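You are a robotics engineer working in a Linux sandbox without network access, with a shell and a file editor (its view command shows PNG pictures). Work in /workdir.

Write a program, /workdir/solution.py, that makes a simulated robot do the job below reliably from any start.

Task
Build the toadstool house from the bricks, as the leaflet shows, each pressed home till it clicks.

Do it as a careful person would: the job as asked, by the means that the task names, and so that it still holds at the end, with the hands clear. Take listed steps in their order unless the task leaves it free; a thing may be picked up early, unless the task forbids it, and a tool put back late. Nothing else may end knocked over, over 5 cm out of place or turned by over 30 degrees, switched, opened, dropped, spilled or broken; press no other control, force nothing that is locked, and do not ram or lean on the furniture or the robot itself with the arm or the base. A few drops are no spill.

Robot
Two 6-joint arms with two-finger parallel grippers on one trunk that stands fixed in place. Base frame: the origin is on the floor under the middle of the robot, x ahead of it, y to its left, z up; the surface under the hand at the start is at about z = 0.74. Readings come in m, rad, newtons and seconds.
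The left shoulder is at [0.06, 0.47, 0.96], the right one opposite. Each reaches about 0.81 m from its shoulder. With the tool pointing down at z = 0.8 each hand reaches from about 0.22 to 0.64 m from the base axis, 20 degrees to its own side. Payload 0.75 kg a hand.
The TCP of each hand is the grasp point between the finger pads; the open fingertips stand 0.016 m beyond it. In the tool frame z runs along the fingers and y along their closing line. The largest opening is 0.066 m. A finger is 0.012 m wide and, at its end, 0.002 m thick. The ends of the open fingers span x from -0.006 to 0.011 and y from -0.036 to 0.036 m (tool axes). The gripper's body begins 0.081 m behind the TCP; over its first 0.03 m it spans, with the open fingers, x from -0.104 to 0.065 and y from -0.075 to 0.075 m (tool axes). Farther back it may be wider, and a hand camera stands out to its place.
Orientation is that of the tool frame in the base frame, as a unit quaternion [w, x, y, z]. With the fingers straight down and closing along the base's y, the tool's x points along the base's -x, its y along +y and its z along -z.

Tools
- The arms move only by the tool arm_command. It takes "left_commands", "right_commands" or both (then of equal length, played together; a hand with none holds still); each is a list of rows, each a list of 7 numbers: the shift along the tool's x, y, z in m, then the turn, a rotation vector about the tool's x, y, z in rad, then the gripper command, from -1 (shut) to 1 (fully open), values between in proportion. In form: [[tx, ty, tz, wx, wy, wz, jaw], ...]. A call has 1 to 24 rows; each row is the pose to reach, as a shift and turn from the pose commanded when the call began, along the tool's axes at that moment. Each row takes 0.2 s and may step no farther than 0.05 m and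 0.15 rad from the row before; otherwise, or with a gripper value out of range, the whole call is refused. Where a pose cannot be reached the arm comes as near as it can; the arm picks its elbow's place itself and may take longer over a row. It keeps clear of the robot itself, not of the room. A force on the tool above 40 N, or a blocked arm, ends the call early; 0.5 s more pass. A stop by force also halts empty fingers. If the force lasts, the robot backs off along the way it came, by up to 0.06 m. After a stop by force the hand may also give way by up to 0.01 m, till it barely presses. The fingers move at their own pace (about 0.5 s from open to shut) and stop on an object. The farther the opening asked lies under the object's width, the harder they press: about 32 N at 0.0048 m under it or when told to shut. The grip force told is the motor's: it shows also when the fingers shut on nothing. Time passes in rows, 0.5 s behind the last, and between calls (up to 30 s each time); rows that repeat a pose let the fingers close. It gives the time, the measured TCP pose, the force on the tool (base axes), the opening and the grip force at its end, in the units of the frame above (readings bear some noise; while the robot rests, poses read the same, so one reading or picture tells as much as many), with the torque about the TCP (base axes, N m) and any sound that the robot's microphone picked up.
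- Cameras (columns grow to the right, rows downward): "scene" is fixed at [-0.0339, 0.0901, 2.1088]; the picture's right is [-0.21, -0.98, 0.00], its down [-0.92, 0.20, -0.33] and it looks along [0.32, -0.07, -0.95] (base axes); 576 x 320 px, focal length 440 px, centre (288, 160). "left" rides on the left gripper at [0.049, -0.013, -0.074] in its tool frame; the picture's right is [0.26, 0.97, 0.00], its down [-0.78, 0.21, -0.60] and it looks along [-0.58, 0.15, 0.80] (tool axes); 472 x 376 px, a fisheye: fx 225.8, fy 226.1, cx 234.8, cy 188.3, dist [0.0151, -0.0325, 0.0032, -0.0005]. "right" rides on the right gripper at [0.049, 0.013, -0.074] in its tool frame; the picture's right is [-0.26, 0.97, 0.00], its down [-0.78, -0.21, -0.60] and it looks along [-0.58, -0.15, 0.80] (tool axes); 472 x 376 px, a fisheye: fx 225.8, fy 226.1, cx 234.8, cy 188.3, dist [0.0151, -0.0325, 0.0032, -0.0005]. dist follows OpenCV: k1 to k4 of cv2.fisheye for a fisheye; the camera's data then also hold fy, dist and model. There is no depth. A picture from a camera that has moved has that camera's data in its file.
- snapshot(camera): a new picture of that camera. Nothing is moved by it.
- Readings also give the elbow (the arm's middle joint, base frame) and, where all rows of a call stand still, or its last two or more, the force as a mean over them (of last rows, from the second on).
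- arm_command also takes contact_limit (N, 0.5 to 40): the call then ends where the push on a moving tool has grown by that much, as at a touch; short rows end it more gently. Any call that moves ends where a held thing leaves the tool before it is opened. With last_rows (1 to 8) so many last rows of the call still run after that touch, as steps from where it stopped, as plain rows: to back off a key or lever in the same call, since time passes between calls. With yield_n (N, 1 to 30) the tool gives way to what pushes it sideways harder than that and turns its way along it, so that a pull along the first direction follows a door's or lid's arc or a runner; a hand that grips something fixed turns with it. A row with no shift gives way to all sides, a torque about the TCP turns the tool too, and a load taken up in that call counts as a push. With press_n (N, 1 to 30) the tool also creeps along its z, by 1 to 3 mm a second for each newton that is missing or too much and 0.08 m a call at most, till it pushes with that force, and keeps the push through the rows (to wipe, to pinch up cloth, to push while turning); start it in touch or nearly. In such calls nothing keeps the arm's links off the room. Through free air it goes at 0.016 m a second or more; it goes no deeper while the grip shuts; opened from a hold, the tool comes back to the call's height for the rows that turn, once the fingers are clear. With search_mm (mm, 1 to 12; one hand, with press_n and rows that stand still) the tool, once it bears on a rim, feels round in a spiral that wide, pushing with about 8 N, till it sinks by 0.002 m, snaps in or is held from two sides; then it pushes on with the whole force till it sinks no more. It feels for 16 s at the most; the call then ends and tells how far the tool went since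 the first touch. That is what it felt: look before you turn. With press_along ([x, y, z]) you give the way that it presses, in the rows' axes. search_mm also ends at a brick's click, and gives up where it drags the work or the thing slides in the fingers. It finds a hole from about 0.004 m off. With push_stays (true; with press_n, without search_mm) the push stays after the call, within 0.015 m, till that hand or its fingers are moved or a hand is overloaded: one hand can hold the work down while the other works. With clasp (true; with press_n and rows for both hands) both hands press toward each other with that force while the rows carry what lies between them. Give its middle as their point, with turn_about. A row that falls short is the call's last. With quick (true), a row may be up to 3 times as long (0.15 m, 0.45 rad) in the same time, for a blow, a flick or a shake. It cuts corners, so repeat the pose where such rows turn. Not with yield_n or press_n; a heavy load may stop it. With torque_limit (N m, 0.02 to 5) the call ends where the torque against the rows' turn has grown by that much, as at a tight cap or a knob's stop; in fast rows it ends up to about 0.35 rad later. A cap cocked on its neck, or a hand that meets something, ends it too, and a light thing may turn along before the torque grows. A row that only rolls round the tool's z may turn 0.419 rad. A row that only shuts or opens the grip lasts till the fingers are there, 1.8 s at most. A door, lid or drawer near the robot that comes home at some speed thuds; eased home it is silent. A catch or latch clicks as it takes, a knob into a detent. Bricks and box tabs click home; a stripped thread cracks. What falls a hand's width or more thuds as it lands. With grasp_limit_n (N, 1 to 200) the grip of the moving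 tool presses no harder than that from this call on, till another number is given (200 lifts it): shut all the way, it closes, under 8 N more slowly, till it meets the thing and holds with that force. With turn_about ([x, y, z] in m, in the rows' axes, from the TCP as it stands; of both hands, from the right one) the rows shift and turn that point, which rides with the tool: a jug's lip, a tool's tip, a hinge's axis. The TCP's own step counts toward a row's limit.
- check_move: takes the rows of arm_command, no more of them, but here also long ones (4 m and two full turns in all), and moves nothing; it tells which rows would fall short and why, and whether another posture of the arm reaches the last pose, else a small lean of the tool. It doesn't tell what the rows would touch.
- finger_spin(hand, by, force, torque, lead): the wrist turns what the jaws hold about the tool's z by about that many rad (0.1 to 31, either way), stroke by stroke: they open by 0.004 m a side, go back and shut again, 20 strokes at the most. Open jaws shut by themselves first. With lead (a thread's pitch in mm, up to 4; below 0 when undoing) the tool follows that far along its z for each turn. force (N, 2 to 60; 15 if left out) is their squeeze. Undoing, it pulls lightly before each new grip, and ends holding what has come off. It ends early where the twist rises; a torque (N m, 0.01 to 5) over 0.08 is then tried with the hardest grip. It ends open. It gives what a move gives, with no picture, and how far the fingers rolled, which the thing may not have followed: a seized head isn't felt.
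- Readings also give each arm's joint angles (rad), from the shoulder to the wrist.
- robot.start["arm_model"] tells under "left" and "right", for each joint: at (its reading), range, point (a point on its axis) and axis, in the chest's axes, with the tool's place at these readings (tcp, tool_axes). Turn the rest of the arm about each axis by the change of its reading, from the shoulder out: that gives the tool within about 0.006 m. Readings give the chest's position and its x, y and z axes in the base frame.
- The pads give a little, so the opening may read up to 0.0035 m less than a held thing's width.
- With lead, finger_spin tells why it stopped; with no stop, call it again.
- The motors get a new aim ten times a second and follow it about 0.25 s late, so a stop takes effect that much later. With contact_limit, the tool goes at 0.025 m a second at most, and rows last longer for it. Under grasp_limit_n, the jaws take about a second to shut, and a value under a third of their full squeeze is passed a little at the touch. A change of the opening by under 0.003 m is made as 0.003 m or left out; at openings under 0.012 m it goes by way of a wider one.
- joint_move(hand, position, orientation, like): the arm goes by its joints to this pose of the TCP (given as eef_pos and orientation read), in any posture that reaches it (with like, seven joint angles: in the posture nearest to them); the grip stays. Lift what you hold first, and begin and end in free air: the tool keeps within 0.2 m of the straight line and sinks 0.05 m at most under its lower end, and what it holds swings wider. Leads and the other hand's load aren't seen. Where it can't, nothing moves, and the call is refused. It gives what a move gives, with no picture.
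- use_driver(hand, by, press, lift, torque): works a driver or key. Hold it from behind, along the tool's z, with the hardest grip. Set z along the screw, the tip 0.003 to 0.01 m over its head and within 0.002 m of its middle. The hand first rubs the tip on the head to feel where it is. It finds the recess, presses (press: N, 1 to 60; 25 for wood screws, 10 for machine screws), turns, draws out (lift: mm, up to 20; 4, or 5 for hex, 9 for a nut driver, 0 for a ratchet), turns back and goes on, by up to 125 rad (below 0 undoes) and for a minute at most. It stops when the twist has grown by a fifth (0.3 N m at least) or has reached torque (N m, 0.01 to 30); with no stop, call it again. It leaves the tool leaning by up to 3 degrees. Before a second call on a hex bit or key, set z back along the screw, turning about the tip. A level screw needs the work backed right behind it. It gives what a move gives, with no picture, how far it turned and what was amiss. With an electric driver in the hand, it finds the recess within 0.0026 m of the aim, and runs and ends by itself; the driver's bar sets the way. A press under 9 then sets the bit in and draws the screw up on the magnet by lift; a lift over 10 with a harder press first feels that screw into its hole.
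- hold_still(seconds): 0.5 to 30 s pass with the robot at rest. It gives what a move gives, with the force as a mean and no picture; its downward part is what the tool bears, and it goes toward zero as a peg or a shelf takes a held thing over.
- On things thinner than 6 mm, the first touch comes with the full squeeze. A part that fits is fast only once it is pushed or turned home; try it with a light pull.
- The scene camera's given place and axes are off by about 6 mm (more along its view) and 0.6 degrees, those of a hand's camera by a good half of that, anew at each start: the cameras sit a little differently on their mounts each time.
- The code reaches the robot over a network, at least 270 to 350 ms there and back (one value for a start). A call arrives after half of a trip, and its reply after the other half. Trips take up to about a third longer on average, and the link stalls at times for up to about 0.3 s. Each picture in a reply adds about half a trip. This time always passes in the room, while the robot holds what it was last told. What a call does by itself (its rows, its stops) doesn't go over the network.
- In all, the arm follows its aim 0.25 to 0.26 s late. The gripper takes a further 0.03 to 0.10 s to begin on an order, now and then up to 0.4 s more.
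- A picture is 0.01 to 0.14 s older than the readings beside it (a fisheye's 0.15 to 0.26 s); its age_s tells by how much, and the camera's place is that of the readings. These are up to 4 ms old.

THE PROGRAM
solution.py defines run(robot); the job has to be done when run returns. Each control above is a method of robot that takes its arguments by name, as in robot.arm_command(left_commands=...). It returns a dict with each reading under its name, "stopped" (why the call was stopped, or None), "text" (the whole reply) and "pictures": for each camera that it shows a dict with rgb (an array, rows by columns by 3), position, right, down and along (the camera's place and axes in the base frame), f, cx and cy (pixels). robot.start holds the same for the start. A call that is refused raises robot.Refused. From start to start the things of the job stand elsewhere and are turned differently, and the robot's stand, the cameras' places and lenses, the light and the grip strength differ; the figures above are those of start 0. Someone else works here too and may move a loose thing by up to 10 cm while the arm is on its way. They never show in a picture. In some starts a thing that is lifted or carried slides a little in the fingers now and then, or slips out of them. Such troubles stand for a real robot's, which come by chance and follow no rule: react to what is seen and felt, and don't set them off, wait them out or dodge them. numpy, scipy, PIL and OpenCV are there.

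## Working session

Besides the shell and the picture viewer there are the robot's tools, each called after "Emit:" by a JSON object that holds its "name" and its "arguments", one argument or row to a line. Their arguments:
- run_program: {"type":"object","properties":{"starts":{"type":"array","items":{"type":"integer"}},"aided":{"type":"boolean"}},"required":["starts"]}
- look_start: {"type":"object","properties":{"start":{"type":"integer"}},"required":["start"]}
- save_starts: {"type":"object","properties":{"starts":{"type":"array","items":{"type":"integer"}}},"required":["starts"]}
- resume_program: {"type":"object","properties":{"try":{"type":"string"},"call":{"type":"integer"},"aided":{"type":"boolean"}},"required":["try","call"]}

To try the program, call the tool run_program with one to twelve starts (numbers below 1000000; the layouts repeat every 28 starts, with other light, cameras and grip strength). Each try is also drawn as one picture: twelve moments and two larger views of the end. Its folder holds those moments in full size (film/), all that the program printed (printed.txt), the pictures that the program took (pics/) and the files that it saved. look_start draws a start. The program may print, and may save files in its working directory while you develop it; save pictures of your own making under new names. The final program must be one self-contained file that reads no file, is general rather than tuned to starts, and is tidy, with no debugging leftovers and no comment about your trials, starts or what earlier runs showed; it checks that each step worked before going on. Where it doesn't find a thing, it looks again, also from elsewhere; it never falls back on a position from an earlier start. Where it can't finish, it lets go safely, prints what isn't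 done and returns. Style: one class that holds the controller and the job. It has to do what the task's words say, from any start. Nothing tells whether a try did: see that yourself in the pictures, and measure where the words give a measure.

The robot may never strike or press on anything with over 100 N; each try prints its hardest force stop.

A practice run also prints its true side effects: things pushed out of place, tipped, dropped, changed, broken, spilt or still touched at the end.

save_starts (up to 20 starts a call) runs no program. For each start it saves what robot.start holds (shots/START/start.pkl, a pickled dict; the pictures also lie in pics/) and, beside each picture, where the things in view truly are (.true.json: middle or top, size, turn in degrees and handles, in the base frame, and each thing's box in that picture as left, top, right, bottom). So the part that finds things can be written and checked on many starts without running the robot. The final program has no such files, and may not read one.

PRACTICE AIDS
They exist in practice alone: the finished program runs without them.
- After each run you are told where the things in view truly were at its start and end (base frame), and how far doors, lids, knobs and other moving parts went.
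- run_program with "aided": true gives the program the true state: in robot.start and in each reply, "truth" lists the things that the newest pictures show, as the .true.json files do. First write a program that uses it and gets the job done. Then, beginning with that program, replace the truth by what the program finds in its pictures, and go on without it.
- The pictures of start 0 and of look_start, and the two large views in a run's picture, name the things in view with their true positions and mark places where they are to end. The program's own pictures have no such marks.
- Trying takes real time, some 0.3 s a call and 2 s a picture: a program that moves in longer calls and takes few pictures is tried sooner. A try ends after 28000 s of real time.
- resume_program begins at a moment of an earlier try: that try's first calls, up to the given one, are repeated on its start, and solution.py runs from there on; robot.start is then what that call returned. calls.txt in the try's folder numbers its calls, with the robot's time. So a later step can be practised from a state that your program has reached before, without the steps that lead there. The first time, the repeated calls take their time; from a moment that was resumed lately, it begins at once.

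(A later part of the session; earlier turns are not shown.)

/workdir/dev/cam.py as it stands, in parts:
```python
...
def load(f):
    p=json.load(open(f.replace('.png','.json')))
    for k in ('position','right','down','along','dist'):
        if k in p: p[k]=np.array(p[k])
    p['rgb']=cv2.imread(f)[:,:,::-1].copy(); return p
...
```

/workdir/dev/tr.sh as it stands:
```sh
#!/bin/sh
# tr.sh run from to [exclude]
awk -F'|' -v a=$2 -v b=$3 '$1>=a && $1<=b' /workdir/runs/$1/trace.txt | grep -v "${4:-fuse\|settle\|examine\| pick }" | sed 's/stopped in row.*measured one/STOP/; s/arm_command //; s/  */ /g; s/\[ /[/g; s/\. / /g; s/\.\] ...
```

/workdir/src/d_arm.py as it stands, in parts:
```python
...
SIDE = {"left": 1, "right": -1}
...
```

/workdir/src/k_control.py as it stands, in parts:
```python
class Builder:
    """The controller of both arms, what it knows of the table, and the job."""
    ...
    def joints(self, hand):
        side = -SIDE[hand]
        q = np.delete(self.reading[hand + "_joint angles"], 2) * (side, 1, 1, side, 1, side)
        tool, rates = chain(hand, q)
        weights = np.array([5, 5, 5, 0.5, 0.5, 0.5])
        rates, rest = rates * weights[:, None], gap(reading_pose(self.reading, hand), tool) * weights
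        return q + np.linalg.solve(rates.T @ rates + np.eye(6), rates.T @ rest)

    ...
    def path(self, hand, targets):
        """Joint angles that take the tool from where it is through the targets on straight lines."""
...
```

```bash
cd /workdir; W=120 dev/tr.sh 016_start26 364 378 'xxxx'; a=356; W=110 dev/tr.sh 016_start3 365 400; cat > dev/lg.py <<'E'
import sys,pickle,numpy as np
exec(open('/workdir/dev/lib.py').read())
def load_log(run):
    out={}
    for n,d in pickle.load(open(f'/workdir/runs/{run}/log.pkl','rb')):
        r={}
        for h in SIDE: r[h+'_joint angles'],r[h+'_eef_pos'],r[h+'_orientation'],r[h+'_wrist_force'],r[h+'_gripper_width']=d[h][:5]
        f=Record(reading=r); out[n]={h:Record(q=Builder.joints(f,h),aim=None if d[h][5] is None else np.array(d[h][5]),F=np.array(d[h][3]),w=d[h][4],p=np.array(d[h][1])) for h in SIDE}
    return out
if __name__=='__main__':
    L=load_log(sys.argv[1]); h=sys.argv[2]; last=None
    for n in range(int(sys.argv[3]),int(sys.argv[4])+1):
        if n in L:
            r=L[n][h]; print(n,r.p*1e3,'dq',(r.q-(r.q if last is None else last))*1e3,'aim-q',(r.aim-r.q)*1e3,r.F,r.w); last=r.q
E
python dev/lg.py 016_start26 left 362 378
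```

```text
364| press 31 [-5.8 11.8 30 7.6 3.7 -1.6] [2.1, -4.3, 31.5]
365| ** STOP None
366| held [0.2 0.2 -0.9 0 -0 -0.2] match 0.37 0.56 0.57 tilted by [-0.4 -0 -0.1 0.2 0.8 0.2]
366| fuse green base [1.2 0.6 0.2 -0.1 -0.1 -0 ] chi 1.0 match 0.67 col 0.98 n 649
366| sunk [3.3 15.4 37.5 7.1 3.2 1.3]
368| held [-0.5 0.1 0.6 0 -0 -0.3] match 0.56 0.64 0.68 tilted by [-0.1 0.2 0.2 0.3 0.7 0.1]
368| fuse green base [-0.3 0.3 -1 -0.2 0.1 0 ] chi 4.2 match 0.64 col 0.97 n 688
368| settle [-0.1 2.2 0 0.2 0.3 -0.2] [1.4 1.7 0.1] [-0.6 -31.4 -9.2 1.2 2.4 -0.2]
369| settle [-0.6 2.2 0 0.1 0.4 -0.2] [1 2.1 0.1] [0.3 -10 0.8 4.4 5.9 -0.5]
370| settle [0.4 0.6 0 -0.3 0.2 -0.2] [0.7 0.2 0.1] [-0 -10.4 -4.3 3.9 2.9 -0.6]
371| settle [-0.7 1 0 -0.2 0.4 -0.2] [0.1 1.3 0.1] [-0.5 -11.3 -3.9 2.3 1.8 -0.7]
372| settle [-1.1 1.1 0 -0.2 0.5 -0.1] [0.1 1.6 0.1] [-0.3 -10.9 -4.6 -0.2 9.1 -1.1]
373| settle [-1 1.1 0 -0.2 0.5 -0.1] [0 1.5 0.1] [-0 -10.9 -4.3 0.3 8.6 -0.7]
374| settle [-0.9 1.1 0 -0.2 0.5 -0.1] [0 1.4 0.1] [-0.1 -11 -4.5 0.3 10.4 -0.7]
375| settle [1.3 -1 -0 -0.8 -0 -0.1] [0.3 1.6 0.1] [0.4 -11 -5 0.5 -0.6 -0.6]
377| TRY 7 [-12.3 61.6 186.1 19.5 10.5 0.9] [0.6, -1.2, 13.4]
378| press 13 [-13.1 61 185.8 22.5 11.8 1.5] [4.7, -4.9, 11.7]
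366| held [-0.5 0.3 0.1 0 0 0.1] match 0.47 0.85 0.86 tilted by [0 0 -0.1 0 -0.2 -0.1]
368| held [-0 0 -0 0 0 0] match 0.75 0.74 0.75 tilted by [-0.1 0 -0.1 0.1 0.1 -0.1]
377| TRY 7 [2.5 -2.6 35.4 -5.2 2.1 0.3] [-3.6, 4.7, 10.0]
378| press 13 [3.3 -2.3 32.6 -4.5 3.1 0.1] [0.3, 0.9, 13.5]
379| press 19 [4.5 -2.8 32.4 -3.6 1.7 0.8] [1.2, 0.8, 18.6]
380| press 25 [5.1 0.8 28.5 -2.6 1.4 1.1] [6.6, -5.6, 28.0]
381| ** STOP None
382| held [-0 0 -0 0 0 0] match 0.71 0.75 0.76 tilted by [0 -0 0.4 -0 0.1 -0.2]
382| sunk [20.2 1.5 31.8 -2.6 3 6.9]
384| held [-0.1 -0 -0.3 -0 -0 0.1] match 0.68 0.77 0.78 tilted by [-0.3 0.1 0 0.1 0.8 -0.1]
386| TRY 7 [-37.5 33.7 181.5 5.2 21.5 1.5] [-5.1, 5.5, 11.6]
387| press 13 [-37.1 34.2 182.6 4.7 20.9 1.5] [3.8, -4.7, 12.2]
388| press 19 [-35.7 34.3 179.7 5 21.3 0.7] [5.4, -7.2, 14.7]
391| held [-0 0 -0 0 0 0] match 0.78 0.76 0.76 tilted by [0 -0.1 -0.1 -0.1 -0.5 -0.1]
393| TRY 7 [-35.5 26.3 179.1 5.7 32.6 0.7] [-7.7, 9.1, 11.6]
394| press 13 [-34.9 27.3 179.4 6.5 31.7 -1.3] [1.2, -0.6, 12.2]
395| press 19 [-31 23.6 177.8 7.8 31.1 -1 ] [7.5, -10.1, 16.3]
398| held [-0 0 -0 0 0 0] match 0.81 0.78 0.78 tilted by [-0 -0.1 -0.1 -0.2 -0.5 -0.1]
362 [423.4  54.3 852.6] dq [0. 0. 0. 0. 0. 0.] aim-q [-0.  36.  15.2 -0.   3.1 -1.2] [-0.5  1.9 20.2] 0.0304
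363 [423.6  54.4 852.3] dq [-0.2 -0.5  2.2  1.8 -3.4 -0.1] aim-q [ 0.1 49.2 20.8 -1.8  6.3 -1.1] [ 0.  -1.1 27.7] 0.0306
364 [423.6  54.4 852.3] dq [-0.  -0.3  0.5 -0.  -0.3 -0. ] aim-q [ 0.2 62.8 27.6 -2.2  7.  -1. ] [ 2.1 -4.3 31.5] 0.0306
365 [423.7  54.4 852.1] dq [ 0.2  0.3 -0.1 -0.4 -0.3  0.1] aim-q [-0.  71.  32.6 -1.7  7.5 -1.1] [-2.3  3.3  0.5] 0.0306
367 [425.2  52.9 864.8] dq [  0.6 -18.1  -9.4  -1.2  11.1   0.2] aim-q [ -0.6 -31.4  -9.2   1.2   2.4  -0.2] [-0.7  1.1 -5.3] 0.0306
369 [425.8  52.6 867. ] dq [-0.5 -1.1 -5.   2.9  3.6 -0.2] aim-q [  0.3 -10.    0.8   4.4   5.9  -0.5] [ 3.3 -3.3 -0.9] 0.0306
370 [425.   53.9 867.2] dq [-0.1 -0.7  0.1  1.7  8.2 -0.1] aim-q [ -0.  -10.4  -4.3   3.9   2.9  -0.6] [-1.   0.2 -1.5] 0.0306
371 [426.1  53.5 867.2] dq [ 0.3  0.2 -0.3  1.9 -4.2 -0. ] aim-q [ -0.5 -11.3  -3.9   2.3   1.8  -0.7] [ 6.3 -6.7 -0.7] 0.0306
372 [426.5  53.4 867.2] dq [ 0.2 -0.2  0.3  0.4 -1.7  0.4] aim-q [ -0.3 -10.9  -4.6  -0.2   9.1  -1.1] [ 4.7 -5.4 -0.5] 0.0306
373 [426.4  53.4 867.3] dq [-0.1 -0.2  0.1 -0.   0.2 -0. ] aim-q [ -0.  -10.9  -4.3   0.3   8.6  -0.7] [ 5.6 -5.6 -0.6] 0.0306
374 [426.3  53.5 867.3] dq [-0.  -0.1  0.2 -0.   0.2 -0. ] aim-q [ -0.1 -11.   -4.5   0.3  10.4  -0.7] [ 4.2 -4.8 -1.1] 0.0306
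375 [424.1  55.4 867.1] dq [-0.6 -0.1  0.7 -0.2 12.7 -0.1] aim-q [  0.4 -11.   -5.    0.5  -0.6  -0.6] [-5.3  4.8 -3.4] 0.0306
376 [426.5  53.1 868. ] dq [ -0.1  -1.4  -0.1   1.7 -15.8  -0.1] aim-q [-0.1 -9.7 -4.1 -1.5  2.1 -0.6] [ 5.5 -4.6 -0.4] 0.0306
377 [427.1  52.2 867. ] dq [-0.4  1.8 -0.1  0.1 -5.6 -0.1] aim-q [ 0.2 35.6 -4.1  0.1  3.2 -0.6] [ 0.6 -1.2 13.4] 0.0306
378 [427.   52.4 867. ] dq [ -0.3  -5.6  10.9   1.2 -10.8  -1.7] aim-q [ 0.2 26.8  2.1 -2.8 10.9  1. ] [ 4.7 -4.9 11.7] 0.0306
```

```bash
cd /workdir; W=330 dev/tr.sh 016_start26 420 432 | head -12; W=200 dev/tr.sh 016_start26 494 508 'fuse\|settle'; grep -h "MAP\|SITE" runs/016_start26/trace.txt | cut -c1-700; echo; W=600 dev/tr.sh 016_start24 0 56 'fuse\|settle\|examine\|pick'
```

```text
422| TRY 7 [1.8 12.1 178 28.5 37.5 -1.4] [-6.0, 6.1, 9.1]
423| press 13 [1.5 11.5 178 28.3 37.6 -1.6] [0.7, -1.5, 9.6]
424| press 19 [5 1.8 168.7 28.5 37.6 -2.9] [8.6, -10.1, 16.7]
425| ** None pop, pop
426| ** None click
427| held [0.8 -0.2 -0.7 0.3 2.9 0.1] match 0.38 0.47 0.67 tilted by [0 0 0 0 0 0]
496| held [-0 -0 -0 -0 0 0] match 0.59 0.60 0.65 tilted by [0.2 0.2 -0 0.5 -1.1 -0.3]
496| MISHAP the brick doesn't go onto its studs 
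496| STEP 9 red 2x2 822.7 
503| BRING blue round [578.3 47.8] right 0.85 0.45 [348 184] 1.19
506| examine blue [578.3 47.8] [('round', 152, 0.63, 0.83)]
506| BRING blue round [580.8 47.5] drag
506| MISHAP the blue round can't be reached 
506| STEP 9 red 2x2 847.5 
508| BRING blue round [580.8 47.5] drag
508| MISHAP the blue round can't be reached 
508| STEP 9 red 2x2 851.6 
40| MAP [('rslope', [550, -118]), ('y2x2', [564, -271]), ('w2x2', [531, -352]), ('rslope', [488, -276]), ('r2x4', [340, -393]), ('w2x2', [348, -238]), ('warch', [334, -99]), ('y2x2', [357, 199]), ('r2x2', [383, 429]), ('oround', [381, 284]), ('wslope', [404, 344]), ('rflat', [697, 274]), ('rslope', [582, 300]), ('w2x2', [576, -29]), ('bround', [580, 47]), ('r2x2', [514, 219]), ('r2x4', [297, 4]), ('gbase', [436, 68])] missing []
42| SITE left [436.2  68.4 740. ] [ 0.   0.  28.6] [436.2  68.4 740. ] [  -0.    -0.  -151.4] 11.0 True

5| mount [-6 -0.1 3.7 -0 0 0 ]
10| mount [0.6 -0.3 -0.2 0 -0 -0 ]
10| STEP 1 white 2x2 11.0 
34| MAP [('w2x2', [590, -303]), ('r2x4', [512, -278]), ('rslope', [714, -129]), ('w2x2', [620, -62]), ('warch', [567, -184]), ('r2x2', [733, 337]), ('r2x2', [573, 400]), ('bround', [467, 369]), ('oround', [544, 278]), ('r2x4', [407, 227]), ('rslope', [479, 204]), ('rflat', [377, 6]), ('wslope', [416, 97]), ('y2x2', [672, 166]), ('w2x2', [401, -73]), ('y2x2', [469, -56]), ('rslope', [452, 24]), ('gbase', [561, 44])] missing []
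36| SITE left [560.9 44 740 ] [0 0 90.7] [500 200 740] [-0 -0 -121.5] 15.9 False
36| BRING red slope [479.1 203.8] left 0.0 0.0 [528 352] 0.42
41| gripped 30.4
52| touch 0.04809644256269407 [-1.7 -0.3 0.8 -0 0.5 0.1] [-7.5, 6.3, 9.5]
53| slid [-1.3 0.2 -2.1 0.2 0 0.2] [9.7, -7.8, 0.7]
56| after [0.5 -10 0 0 0 2 ]
56| BRING red slope [713.5 -128.8] drag
56| MISHAP the red slope can't be reached 
56| STEP 1 white 2x2 110.7 
```

```bash
cd /workdir; for s in 21 18 11; do grep -n "AGAIN\|LIFTED\|MISHAP" runs/016_start$s/trace.txt | cut -c1-70; done; a=$(grep "STEP 4" runs/016_start21/trace.txt | head -1 | cut -d'|' -f1); W=110 dev/tr.sh 016_start21 $((a+5)) $((a+115)) 'fuse\|settle\|examine\|pick\|press 13\|press 25\|press 19'
```

```text
290:282| AGAIN
597:659| MISHAP the house isn't where it was 
533:603| AGAIN
72:44| MISHAP the fingers shut on nothing 
247:235| LIFTED
184| gripped 30.4
196| gripped 30.4
199| held [0.2 0.2 0.9 0 -0 -0.2] match 0.49 0.80 0.78 tilted by [-0 -0.1 0.1 -0.2 0.2 0 ]
201| held [0 0 0 0 -0 -0] match 0.77 0.76 0.77 tilted by [-0 -0.1 -0 -0.3 0.2 0.1]
210| TRY 7 [-11.8 16.4 34.4 5.3 1.5 -1.2] [-2.5, 2.4, 11.1]
214| press 31 [-14.1 15.8 25.9 6.7 4.1 -2.8] [12.0, -10.2, 34.9]
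216| held [-0.3 0.2 0.1 0 -0 0 ] match 0.71 0.78 0.81 tilted by [-0.1 0 0.1 -0.2 0.6 -0 ]
216| sunk [-6 22 31.2 6.8 5.2 -3.3]
218| held [0 -0 -0 -0 -0 -0] match 0.76 0.76 0.78 tilted by [-0.1 -0 0.1 -0.4 0.5 -0 ]
227| TRY 7 [-8.1 8.2 32 2.3 5.1 -1.8] [-3.2, 1.7, 10.3]
231| press 31 [-12.9 7.4 26.4 3.3 6.2 -1.2] [2.1, -1.7, 32.3]
232| ** STOP None
233| held [-0 0 -0 0 0 -0] match 0.73 0.71 0.74 tilted by [-0.1 -0.1 0.4 -1 0.8 0 ]
233| sunk [-8.1 8.2 29.8 3.4 6.5 0.4]
237| seat [0 -0 3.4 0 0 -0 ] match 0.32 col 1.00 n 158
246| THUMB yellow 2x2 [-5 0 23.4] 0.0 0.0135
247| TRY 7 [-10.4 17.5 31.9 7.5 1.7 -1.5] [-1.6, 2.1, 7.8]
251| press 30 [-26.2 -1 -6.9 5.4 4.4 -0.9] [-0.6, 1.4, 30.1]
252| ** STOP None
252| thumbed False -0.4410801381975471
255| seat [0 -0 -1.1 0 0 0 ] match 0.27 col 0.89 n 163
262| THUMB yellow 2x2 [-5 0 23.4] 0.0 0.0135
263| TRY 7 [-5.6 12 38.3 4.2 2.6 -1.6] [-0.7, 1.4, 11.3]
266| thumbed False 3.974631347548163
269| seat [0 -0 0.8 0 0 -0 ] match 0.28 col 0.93 n 159
275| THUMB yellow 2x2 [11 0 23.4] 0.0 0.0135
276| TRY 7 [-3 4.7 37.9 1.4 -0.2 -0.1] [0.1, 0.4, 12.6]
279| thumbed False 4.063502942061148
282| seat [0 -0 2.8 0 0 -0 ] match 0.30 col 0.92 n 160
282| AGAIN
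286| TRY 7 [-1.6 -14 30.9 -1.2 -1.7 -1.6] [-1.7, 1.9, 12.2]
290| press 31 [-7.3 -13.9 23.1 1.2 1.4 -3.2] [10.2, -8.4, 33.5]
292| held [1.8 0.2 -0.9 -0 0 0.8] match 0.16 0.72 0.78 tilted by [-0.1 -0.1 0.2 -1.1 0.5 -0.7]
292| sunk [-20.8 -12.9 36.2 0.3 1.7 -11.8]
```

```bash
cd /workdir; cat > dev/s1.py <<'E'
import sys; sys.argv=['x']+sys.argv[1:]
src=open('/workdir/dev/lg.py').read().split("if __name__")[0]; exec(src)
rows=[]
for run in sorted(sum((glob.glob(f'/workdir/runs/{p}*') for p in sys.argv[1:]),[])):
    run=run.split('/')[-1]
    if not os.path.exists(f'/workdir/runs/{run}/log.pkl'): continue
    L=load_log(run); T=open(f'/workdir/runs/{run}/trace.txt').read().split('\n')
    hand=[l.split()[2] for l in T if ' SITE ' in l][-1]; ns=sorted(L); exact=True
    ev={}
    for l in T:
        if not l: continue
        w=l.split()
        if not w[0][:-1].isdigit(): continue
        n=int(w[0][:-1])
        if w[1]=='**' and 'stopped' in l: exact=False
        if w[1]=='STEP': exact=True
        if w[1] in('settle','TRY','press'): ev.setdefault(n,[]).append((w[1],exact))
    for n,e in ev.items():
        if e[-1][0]=='settle' and e[-1][1] and n+1 in L:
            i=ns.index(n+1); a,b,p=L[ns[i-1]][hand],L[n+1][hand],L[ns[i-2]][hand]
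            kind='lower' if ev.get(n+1,[('',)])[0][0]=='TRY' else 'trim'
            rows.append(Record(run=run,n=n,kind=kind,cmd=(b.aim-a.q)*1e3,dq=(b.q-a.q)*1e3,prev=(a.q-p.q)*1e3,lead0=(a.aim-a.q)*1e3,q=a.q,hand=hand,F0=a.F,F1=b.F))
pickle.dump(rows,open('/tmp/rows.pkl','wb'))
if __name__=='__main__':
  for j in (3,4):
    print('joint',j+1)
    R=[r for r in rows if r.kind=='trim']; c=np.array([r.cmd[j] for r in R]); d=np.array([r.dq[j] for r in R])
    ed=[-40,-20,-15,-12,-10,-8,-6,-4,-2,-1,0,1,2,3,4,5,6,8,10,12,15,20,40]
    for a,b in zip(ed,ed[1:]):
        m=(c>=a)&(c<b)
        if m.sum()>3: print('%4d..%3d n=%3d'%(a,b,m.sum()),'dq pct',np.percentile(d[m],[5,25,50,75,95]),' rest',np.percentile((c-d)[m],[5,25,50,75,95]))
  R=[r for r in rows if r.kind=='lower']; print('lower dq',np.percentile([r.dq for r in R],[5,25,50,75,95],axis=0))
E
python dev/s1.py 016
```

```text
joint 4
 -40..-20 n=  7 dq pct [-23.8 -18.6  -7.1  -3.8  -0.6]  rest [-20.8 -18.4 -14.5 -11.8  -5.1]
 -20..-15 n=  7 dq pct [-22.7  -9.7  -8.6  -4.5  -0.8]  rest [-16.9 -13.2  -9.4  -6.8   7.1]
 -15..-12 n= 10 dq pct [-12.9  -9.4  -6.2  -4.5   2.6]  rest [-15.7  -9.1  -7.2  -3.5  -0.7]
 -12..-10 n=  8 dq pct [-12.3  -6.6  -4.2  -3.2  -1.1]  rest [-10.2  -8.2  -6.3  -4.    1. ]
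 -10.. -8 n= 18 dq pct [-6.9 -4.4 -1.3 -0.   1.1]  rest [-10.4  -8.6  -8.   -4.4  -1.9]
  -8.. -6 n= 30 dq pct [-8.4 -2.3 -0.8 -0.2  0.2]  rest [-7.7 -6.9 -6.3 -4.1  0.8]
  -6.. -4 n= 73 dq pct [-5.  -2.7 -1.6 -0.   0.3]  rest [-5.7 -4.7 -3.4 -2.3 -0.1]
  -4.. -2 n= 66 dq pct [-4.  -1.8 -0.2  0.   0.8]  rest [-4.1 -3.3 -2.5 -1.   0.9]
   0..  1 n=335 dq pct [-1.7 -0.2  0.   0.3  2.5]  rest [-2.3 -0.   0.2  0.4  2. ]
   2..  3 n= 10 dq pct [-0.1 -0.1  0.1  2.4  3.8]  rest [-1.   0.4  2.7  2.8  2.9]
   3..  4 n= 26 dq pct [-0.1  0.   0.6  2.2  4. ]  rest [-0.6  1.4  2.7  3.4  3.6]
   4..  5 n= 22 dq pct [-0.2  0.1  1.3  3.1  5.5]  rest [-0.6  1.7  3.2  4.4  5. ]
   5..  6 n= 24 dq pct [-0.2  0.   1.2  3.5  5. ]  rest [0.3 2.  4.6 5.4 5.8]
   6..  8 n= 27 dq pct [-1.  -0.   2.1  4.9  8.2]  rest [-1.2  2.1  4.7  7.   8.3]
   8.. 10 n= 16 dq pct [-1.8 -0.2  3.4  8.5 13.7]  rest [-4.6  0.6  5.4  9.2 10.6]
  10.. 12 n= 10 dq pct [ 0.2  2.5  7.3 10.1 12. ]  rest [-0.7  1.   3.6  8.5 10.3]
  12.. 15 n=  4 dq pct [ 2.   2.1  2.2  6.3 15.7]  rest [-2.4  6.6 10.6 11.1 11.9]
  15.. 20 n=  4 dq pct [ 8.4 13.6 17.4 19.5 20.7]  rest [-3.3 -2.4 -0.5  3.2  8.4]
  20.. 40 n=  9 dq pct [ 1.   2.7 15.1 20.8 26.8]  rest [-0.1  4.1 10.7 26.  28.9]
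joint 5
 -20..-15 n= 33 dq pct [-16.7 -10.7  -8.5  -5.9  -2.4]  rest [-13.2 -10.   -7.2  -5.7  -0. ]
 -15..-12 n= 62 dq pct [-15.5 -12.   -8.9  -5.3  -1.8]  rest [-10.3  -7.8  -4.6  -1.1   2. ]
 -12..-10 n= 79 dq pct [-10.5  -7.8  -5.1  -2.3   0.3]  rest [-10.7  -8.5  -5.8  -3.3  -0.4]
 -10.. -8 n= 87 dq pct [-10.6  -5.5  -1.9  -0.1   1.3]  rest [-10.1  -8.5  -7.   -3.7   1. ]
  -4.. -2 n=132 dq pct [-5.  -1.8 -0.2  0.2  2.5]  rest [-4.9 -2.5 -2.2 -0.6  2.6]
   3..  4 n= 24 dq pct [-1.5  0.1  0.3  3.3  7.5]  rest [-3.9  0.6  3.3  3.5  5.1]
   4..  5 n= 46 dq pct [-2.3 -0.2  0.2  3.5  7.7]  rest [-3.1  0.9  4.4  4.8  6.5]
   5..  6 n= 42 dq pct [-0.6 -0.1  0.2  3.5  8.7]  rest [-3.3  2.1  5.1  5.6  6.3]
   6..  8 n=108 dq pct [-1.5 -0.1  0.1  3.3  8.3]  rest [-1.2  2.9  6.3  7.5  8.3]
   8.. 10 n= 67 dq pct [-1.2 -0.   0.4  5.3 10.6]  rest [-1.3  3.8  8.1  8.9 10.4]
  10.. 12 n= 20 dq pct [ 0.   0.3  1.8  8.1 16.5]  rest [-5.   2.4  8.6 10.4 11.2]
lower dq [[-0.4  0.3 -5.4 -3.3 -6.8 -1.6]
 [-0.1  2.8 -1.3 -0.2 -4.2 -0.1]
 [ 0.1  4.9 -0.1  0.  -2.4  0. ]
 [ 0.2  7.5  1.1  0.5 -0.5  0.1]
 [ 0.7 12.9  3.3  2.1  2.9  2.5]]
```

```bash
cd /workdir; cat > /tmp/s2.py <<'E'
import pickle,numpy as np
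np.set_printoptions(precision=1,suppress=True,linewidth=200)
rows=pickle.load(open('/tmp/rows.pkl','rb'))
def tab(R,j,key,ed,name):
    print(name); c=np.array([key(r) for r in R]); d=np.array([r.dq[j] for r in R])
    for a,b in zip(ed,ed[1:]):
        m=(c>=a)&(c<b)
        if m.sum()>3: print('  %4d..%3d n=%3d'%(a,b,m.sum()),np.percentile(d[m],[10,25,50,75,90]))
idle=[r for r in rows if -2.6<r.cmd[4]<-2.1]
tab([r for r in idle if r.kind=='trim'],4,lambda r:r.lead0[4],[-20,-8,-5,-2,1,4,7,20],'J5 idle trim by lead0')
tab([r for r in idle if r.kind=='lower'],4,lambda r:r.lead0[4],[-20,-8,-5,-2,1,4,7,20],'J5 lower by lead0')
tab([r for r in idle if r.kind=='trim'],4,lambda r:r.prev[4],[-40,-8,-3,-1,1,3,8,40],'J5 idle trim by prev')
tab([r for r in rows if r.kind=='trim' and 4<r.cmd[4]<11],4,lambda r:r.lead0[4],[-20,-8,-5,-2,1,4,7,20],'J5 +4..11 by lead0')
tab([r for r in rows if r.kind=='trim' and -13<r.cmd[4]<-8],4,lambda r:r.lead0[4],[-20,-8,-5,-2,1,4,7,20],'J5 -8..-13 by lead0')
tab([r for r in rows if r.kind=='trim' and 4<r.cmd[4]<11],4,lambda r:r.cmd[1]-r.lead0[1],[-40,-8,-3,-1,1,3,8,60],'J5 +4..11 by J2 aim change')
tab([r for r in rows if r.kind=='trim' and -13<r.cmd[4]<-8],4,lambda r:r.cmd[1]-r.lead0[1],[-40,-8,-3,-1,1,3,8,60],'J5 -8..-13 by J2 aim change')
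for run in sorted({r.run for r in rows}):
    R=[r for r in rows if r.run==run and r.kind=='trim']; mv=[r for r in R if abs(r.dq[4])>2.5]
    print(run,len(R),'rest after +',np.percentile([r.cmd[4]-r.dq[4] for r in mv if r.dq[4]>0],[25,50,75]),'after -',np.percentile([r.cmd[4]-r.dq[4] for r in mv if r.dq[4]<0],[25,50,75]),'stuck max +',np.percentile([r.cmd[4] for r in R if abs(r.dq[4])<1],[5,95]))
E
python /tmp/s2.py
```

```text
J5 idle trim by lead0
   -20.. -8 n=  9 [-3.3 -3.  -0.3 -0.3  0.4]
    -8.. -5 n= 32 [-6.9 -3.8 -1.8 -0.4  0.2]
    -5.. -2 n= 45 [-3.  -0.4 -0.1  0.1  0.5]
    -2..  1 n= 21 [-0.4 -0.2  0.1  0.3  0.7]
     1..  4 n= 16 [-1.6 -0.2  0.2  2.4  4.6]
     4..  7 n=  7 [-3.3 -2.4 -0.3  1.7  2.6]
J5 lower by lead0
   -20.. -8 n= 27 [-6.9 -5.2 -3.6 -1.8  0.8]
    -8.. -5 n= 33 [-6.8 -5.5 -1.8 -0.3  2.8]
    -5.. -2 n= 33 [-4.8 -3.8 -2.4 -1.6  0.6]
    -2..  1 n= 15 [-5.7 -4.3 -1.3 -0.1  1.4]
     1..  4 n= 31 [-5.  -3.6 -2.9 -0.8 -0.4]
     4..  7 n=  9 [-5.8 -4.  -2.2 -1.3  0.2]
     7.. 20 n= 14 [-5.3 -4.5 -2.  -0.4  0. ]
J5 idle trim by prev
   -40.. -8 n= 13 [-4.7 -3.8 -2.1 -1.7 -0.4]
    -8.. -3 n= 17 [-6.2 -5.2 -3.  -0.4 -0.1]
    -3.. -1 n= 18 [-2.1 -0.8 -0.1  0.1  0.5]
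    -1..  1 n= 47 [-2.2 -0.3 -0.1  0.2  0.4]
     1..  3 n=  6 [-0.4 -0.3  0.4  2.5  4.3]
     3..  8 n= 18 [-1.2 -0.1  0.4  2.   3.7]
J5 +4..11 by lead0
   -20.. -8 n=  8 [-0.5 -0.1  4.9  5.7  7.7]
    -8.. -5 n=  7 [-0.8  0.4  3.   3.2  5.6]
    -5.. -2 n= 41 [-1.8 -0.2  0.5  3.8  7.9]
    -2..  1 n= 52 [-1.6 -0.3  0.2  3.3  6.2]
     1..  4 n= 25 [-0.2 -0.   0.3  4.7  8.2]
     4..  7 n= 83 [-0.4 -0.   0.1  1.7  6.5]
     7.. 20 n= 60 [-0.3 -0.   0.4  5.7 10.8]
J5 -8..-13 by lead0
   -20.. -8 n= 62 [-10.2  -7.4  -2.9  -0.5  -0.1]
    -8.. -5 n= 30 [-11.1  -8.4  -3.3  -1.3  -0. ]
    -5.. -2 n= 35 [-9.9 -7.1 -5.1 -2.3 -0.2]
    -2..  1 n= 40 [-9.  -6.8 -4.7 -0.2  0.5]
     1..  4 n= 15 [-9.3 -7.4 -5.2 -0.7  0.2]
     4..  7 n=  4 [-9.3 -6.6 -2.1  1.2  1.6]
J5 +4..11 by J2 aim change
    -3.. -1 n=  8 [-1.4 -0.3  0.1  1.3  6.5]
    -1..  1 n=213 [-0.4 -0.1  0.2  3.9  7. ]
     1..  3 n= 29 [-1.4 -0.4 -0.   3.1  7.5]
     3..  8 n= 11 [-0.   2.8  4.5  5.8  6.3]
     8.. 60 n= 12 [-2.1 -0.6  4.3  6.1  7.8]
J5 -8..-13 by J2 aim change
    -8.. -3 n= 38 [-10.5  -8.8  -5.7  -3.4  -1.4]
    -3.. -1 n= 20 [-9.  -6.8 -5.1 -1.8 -0.2]
    -1..  1 n= 88 [-9.9 -6.4 -2.1 -0.1  0.5]
     1..  3 n= 26 [-8.  -6.6 -3.1 -1.9 -0.2]
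     8.. 60 n= 11 [-15.5 -13.  -10.2  -7.7  -5.2]
016_start0 102 rest after + [-2.1  0.5  2.2] after - [-3.8 -1.7  0.5] stuck max + [-10.1   7.7]
016_start11 73 rest after + [-0.5  3.1  4.7] after - [-5.9 -4.6 -0.6] stuck max + [-8.3  9. ]
016_start12 51 rest after + [-1.  -0.9  2.7] after - [-7.6 -5.5 -1.4] stuck max + [-7.7  6.4]
016_start18 68 rest after + [-7.7  0.2  0.9] after - [-7.4 -6.1 -1.7] stuck max + [-11.3   8.9]
016_start2 65 rest after + [-1.   1.1  1.7] after - [-5.7 -2.4  2. ] stuck max + [-3.7  9.3]
016_start21 117 rest after + [-2.4  1.1  3. ] after - [-5.6 -2.   0.9] stuck max + [-8.2  8.3]
016_start26 36 rest after + [0.3 1.9 4.9] after - [-5.2 -3.8  0.1] stuck max + [-10.    9.5]
016_start3 76 rest after + [1.4 2.7 4.7] after - [-7.6 -3.6 -0.4] stuck max + [-8.4  8.4]
016_start7 118 rest after + [-3.5 -1.3 -0.6] after - [-7.2 -3.8 -0.6] stuck max + [-6.  10.2]
```

```bash
cd /workdir; ls; wc -l src/*; cat src/a_geometry* src/b_shapes*
```

```text
__pycache__
bak
dev
pics
runs
shots
solution.py
src
start0
   80 src/a_geometry.py
   81 src/b_shapes.py
  204 src/c_vision.py
   99 src/d_arm.py
   77 src/e_room.py
   71 src/f_find.py
  119 src/g_plan.py
  378 src/k_control.py
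  534 src/l_job.py
 1643 total
"""Builds the toadstool house of the leaflet from toy bricks with two arms and their cameras."""
from itertools import islice
from types import SimpleNamespace as Record

import cv2
import numpy as np
from scipy.spatial.transform import Rotation

TABLE = 0.74
PITCH, BRICK_H, PLATE_H = 0.016, 0.0192, 0.0064
STUD_H, STUD_R, HOLE_R = 0.0042, 0.0047, 0.0030
WIDE, FORCE_LIMIT = 0.066, 36
UP = np.array([0.0, 0.0, 1.0])
DOWN = np.diag([-1.0, 1.0, -1.0])


# ---------------------------------------------------------------- rigid motions

def turn(vector):
    return Rotation.from_rotvec(vector).as_matrix()


def turn_of(matrix):
    return Rotation.from_matrix(matrix[:3, :3]).as_rotvec()


def rot_y(angle):
    c, s = np.cos(angle), np.sin(angle)
    return np.array([[c, 0, s], [0, 1, 0], [-s, 0, c]])


def rot_z(angle):
    c, s = np.cos(angle), np.sin(angle)
    return np.array([[c, -s, 0], [s, c, 0], [0, 0, 1]])


def pose(rotation=np.eye(3), place=(0, 0, 0)):
    result = np.eye(4)
    result[:3, :3], result[:3, 3] = rotation, place
    return result


def shift(x=0.0, y=0.0, z=0.0):
    return pose(place=(x, y, z))


def on_table(xy, yaw):
    return pose(rot_z(yaw), (xy[0], xy[1], TABLE))


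def inverse(frame):
    return pose(frame[:3, :3].T, -frame[:3, :3].T @ frame[:3, 3])


def apply(frame, points):
    return np.asarray(points) @ frame[:3, :3].T + frame[:3, 3]


def yaw_of(frame):
    return np.arctan2(frame[1, 0], frame[0, 0])


def gap(a, b):
    """The shift and turn that take frame b to frame a, in the axes that both are given in."""
    return np.r_[a[:3, 3] - b[:3, 3], turn_of(a[:3, :3] @ b[:3, :3].T)]


def nudged(frame, step):
    return pose(turn(step[3:]) @ frame[:3, :3], frame[:3, 3] + step[:3])


def grid(*axes):
    return np.stack(np.meshgrid(*axes, indexing="ij"), -1).reshape(-1, len(axes))


def span(half, step):
    return np.arange(-np.floor(half / step + 1e-6), np.floor(half / step + 1e-6) + 1) * step


norm = np.linalg.norm


# ---------------------------------------------------------------- the bricks' shapes

EDGE, STUD, HOLE = 0, 1, 2


def make_shape(columns, rows, height, form="box"):
    """A brick about the middle of its foot: convex solids, edge samples and skin samples."""
    a, b, h = columns * PITCH / 2 - 1e-4, rows * PITCH / 2 - 1e-4, height
    studs = grid(np.arange(columns) - (columns - 1) / 2, np.arange(rows) - (rows - 1) / 2, [0]) * PITCH + h * UP
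    edges, solids = [], []

    def line(p, q):
        p, q = np.array(p), np.array(q)
        count = max(1, int(norm(q - p) / 0.0025))
        edges.extend(np.r_[p + (q - p) * (i + 0.5) / count, (q - p) / norm(q - p), EDGE] for i in range(count))

    def circle(centre, radius, count, role):
        for t in (np.arange(count) + 0.5) * 2 * np.pi / count:
            edges.append(np.r_[centre + radius * np.array([np.cos(t), np.sin(t), 0]), -np.sin(t), np.cos(t), 0, role])

    profile = [(-a, 0), (a, 0), (a, h), (-a, h)]
    if form == "slope":
        profile, studs = [(-a, 0), (a, 0), (a, 0.0067), (0, h), (-a, h)], studs[studs[:, 0] < 0]
    prisms, sides = [profile], list(zip(profile, profile[1:] + profile[:1]))
    if form == "arch":
        c = a - PITCH
        prisms = [[(x0, z), (x1, z), (x1, h), (x0, h)] for x0, x1, z in ((-a, -c, 0), (c, a, 0), (-c, c, 0.0128))]
        sides = sides[1:] + [((-a, 0), (-c, 0)), ((c, 0), (a, 0))]
    if form == "round":
        t = np.arange(16) * np.pi / 8
        solids.append(np.r_[np.c_[np.cos(t), np.sin(t), 0 * t, 0 * t - 0.985 * a], [[0, 0, -1, 0], [0, 0, 1, -h]]])
        for z in (0, h):
            circle(z * UP, a, 40, EDGE)
    else:
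        for (x0, z0), (x1, z1) in sides:
            for y in (-b, b):
                line((x0, y, z0), (x1, y, z1))
        for x, z in profile:
            line((x, -b, z), (x, b, z))
        for prism in prisms:
            planes = [[0, 1, 0, -b], [0, -1, 0, -b]]
            for (x0, z0), (x1, z1) in zip(prism, prism[1:] + prism[:1]):
                n = np.array([z1 - z0, x0 - x1]) / np.hypot(z1 - z0, x0 - x1)
                planes.append([n[0], 0, n[1], -n @ (x0, z0)])
            solids.append(np.array(planes))
    for stud in studs:
        circle(stud + STUD_H * UP, STUD_R, 10, STUD)
        circle(stud + STUD_H * UP, HOLE_R, 10, HOLE)
    inner = grid(span(a - 0.002, 0.0045), span(b - 0.002, 0.0045), np.arange(0.002, h, 0.005))
    inner = inner[np.any([(inner @ s[:, :3].T + s[:, 3]).max(1) < -0.001 for s in solids], 0)]
    ring = grid(span(a + 0.006, 0.003), span(b + 0.006, 0.003), [0.002, h])
    beyond = norm(ring[:, :2], axis=1) - a if form == "round" else (np.abs(ring[:, :2]) - (a, b)).max(1)
    return Record(half=np.array([a, b]), height=h, studs=studs, solids=solids, edges=np.array(edges), inner=inner,
                  ring=ring[(beyond > 0.0015) & (beyond < 0.0055)], corners=grid([-a, a], [-b, b], [0, h + STUD_H]),
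                  period={"slope": 2 * np.pi}.get(form, np.pi / 2 if columns == rows else np.pi))


SHAPES = {"base": make_shape(8, 6, PLATE_H), "2x2": make_shape(2, 2, BRICK_H), "2x4": make_shape(4, 2, BRICK_H),
          "flat": make_shape(4, 2, PLATE_H), "slope": make_shape(2, 2, BRICK_H, "slope"),
          "arch": make_shape(6, 2, BRICK_H, "arch"), "round": make_shape(2, 2, BRICK_H, "round")}


def hides(shape, frame, points, eye, through=False):
    """Which points the shape hides from the eye; with through, which sight lines meet it at all."""
    points, eye = apply(inverse(frame), points), apply(inverse(frame), eye)
    way = eye - points
    first = -9.0 if through else 0.0
    hidden = np.zeros(len(points), bool)
    for planes in shape.solids:
        rate = way @ planes[:, :3].T
        rate[np.abs(rate) < 1e-12] = 1e-12
        t = -(points @ planes[:, :3].T + planes[:, 3] + (-0.001 if through else 0.0002)) / rate
        hidden |= np.where(rate < 0, t, first).max(1).clip(first) < np.where(rate > 0, t, 1).min(1)
    for part in (0.15, 0.55, 0.95):
        t = (shape.height + STUD_H * part - points[:, 2]) / np.where(np.abs(way[:, 2]) < 1e-9, 1e-9, way[:, 2])
        at = points[:, :2] + t[:, None] * way[:, :2]
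        near = (t > first) & (t < 1) & (np.abs(at) < shape.half + 0.001).all(1)
        hidden[near] |= (norm(at[near, None] - shape.studs[:, :2], axis=2) < STUD_R + 0.0004).any(1)
    return hidden
```

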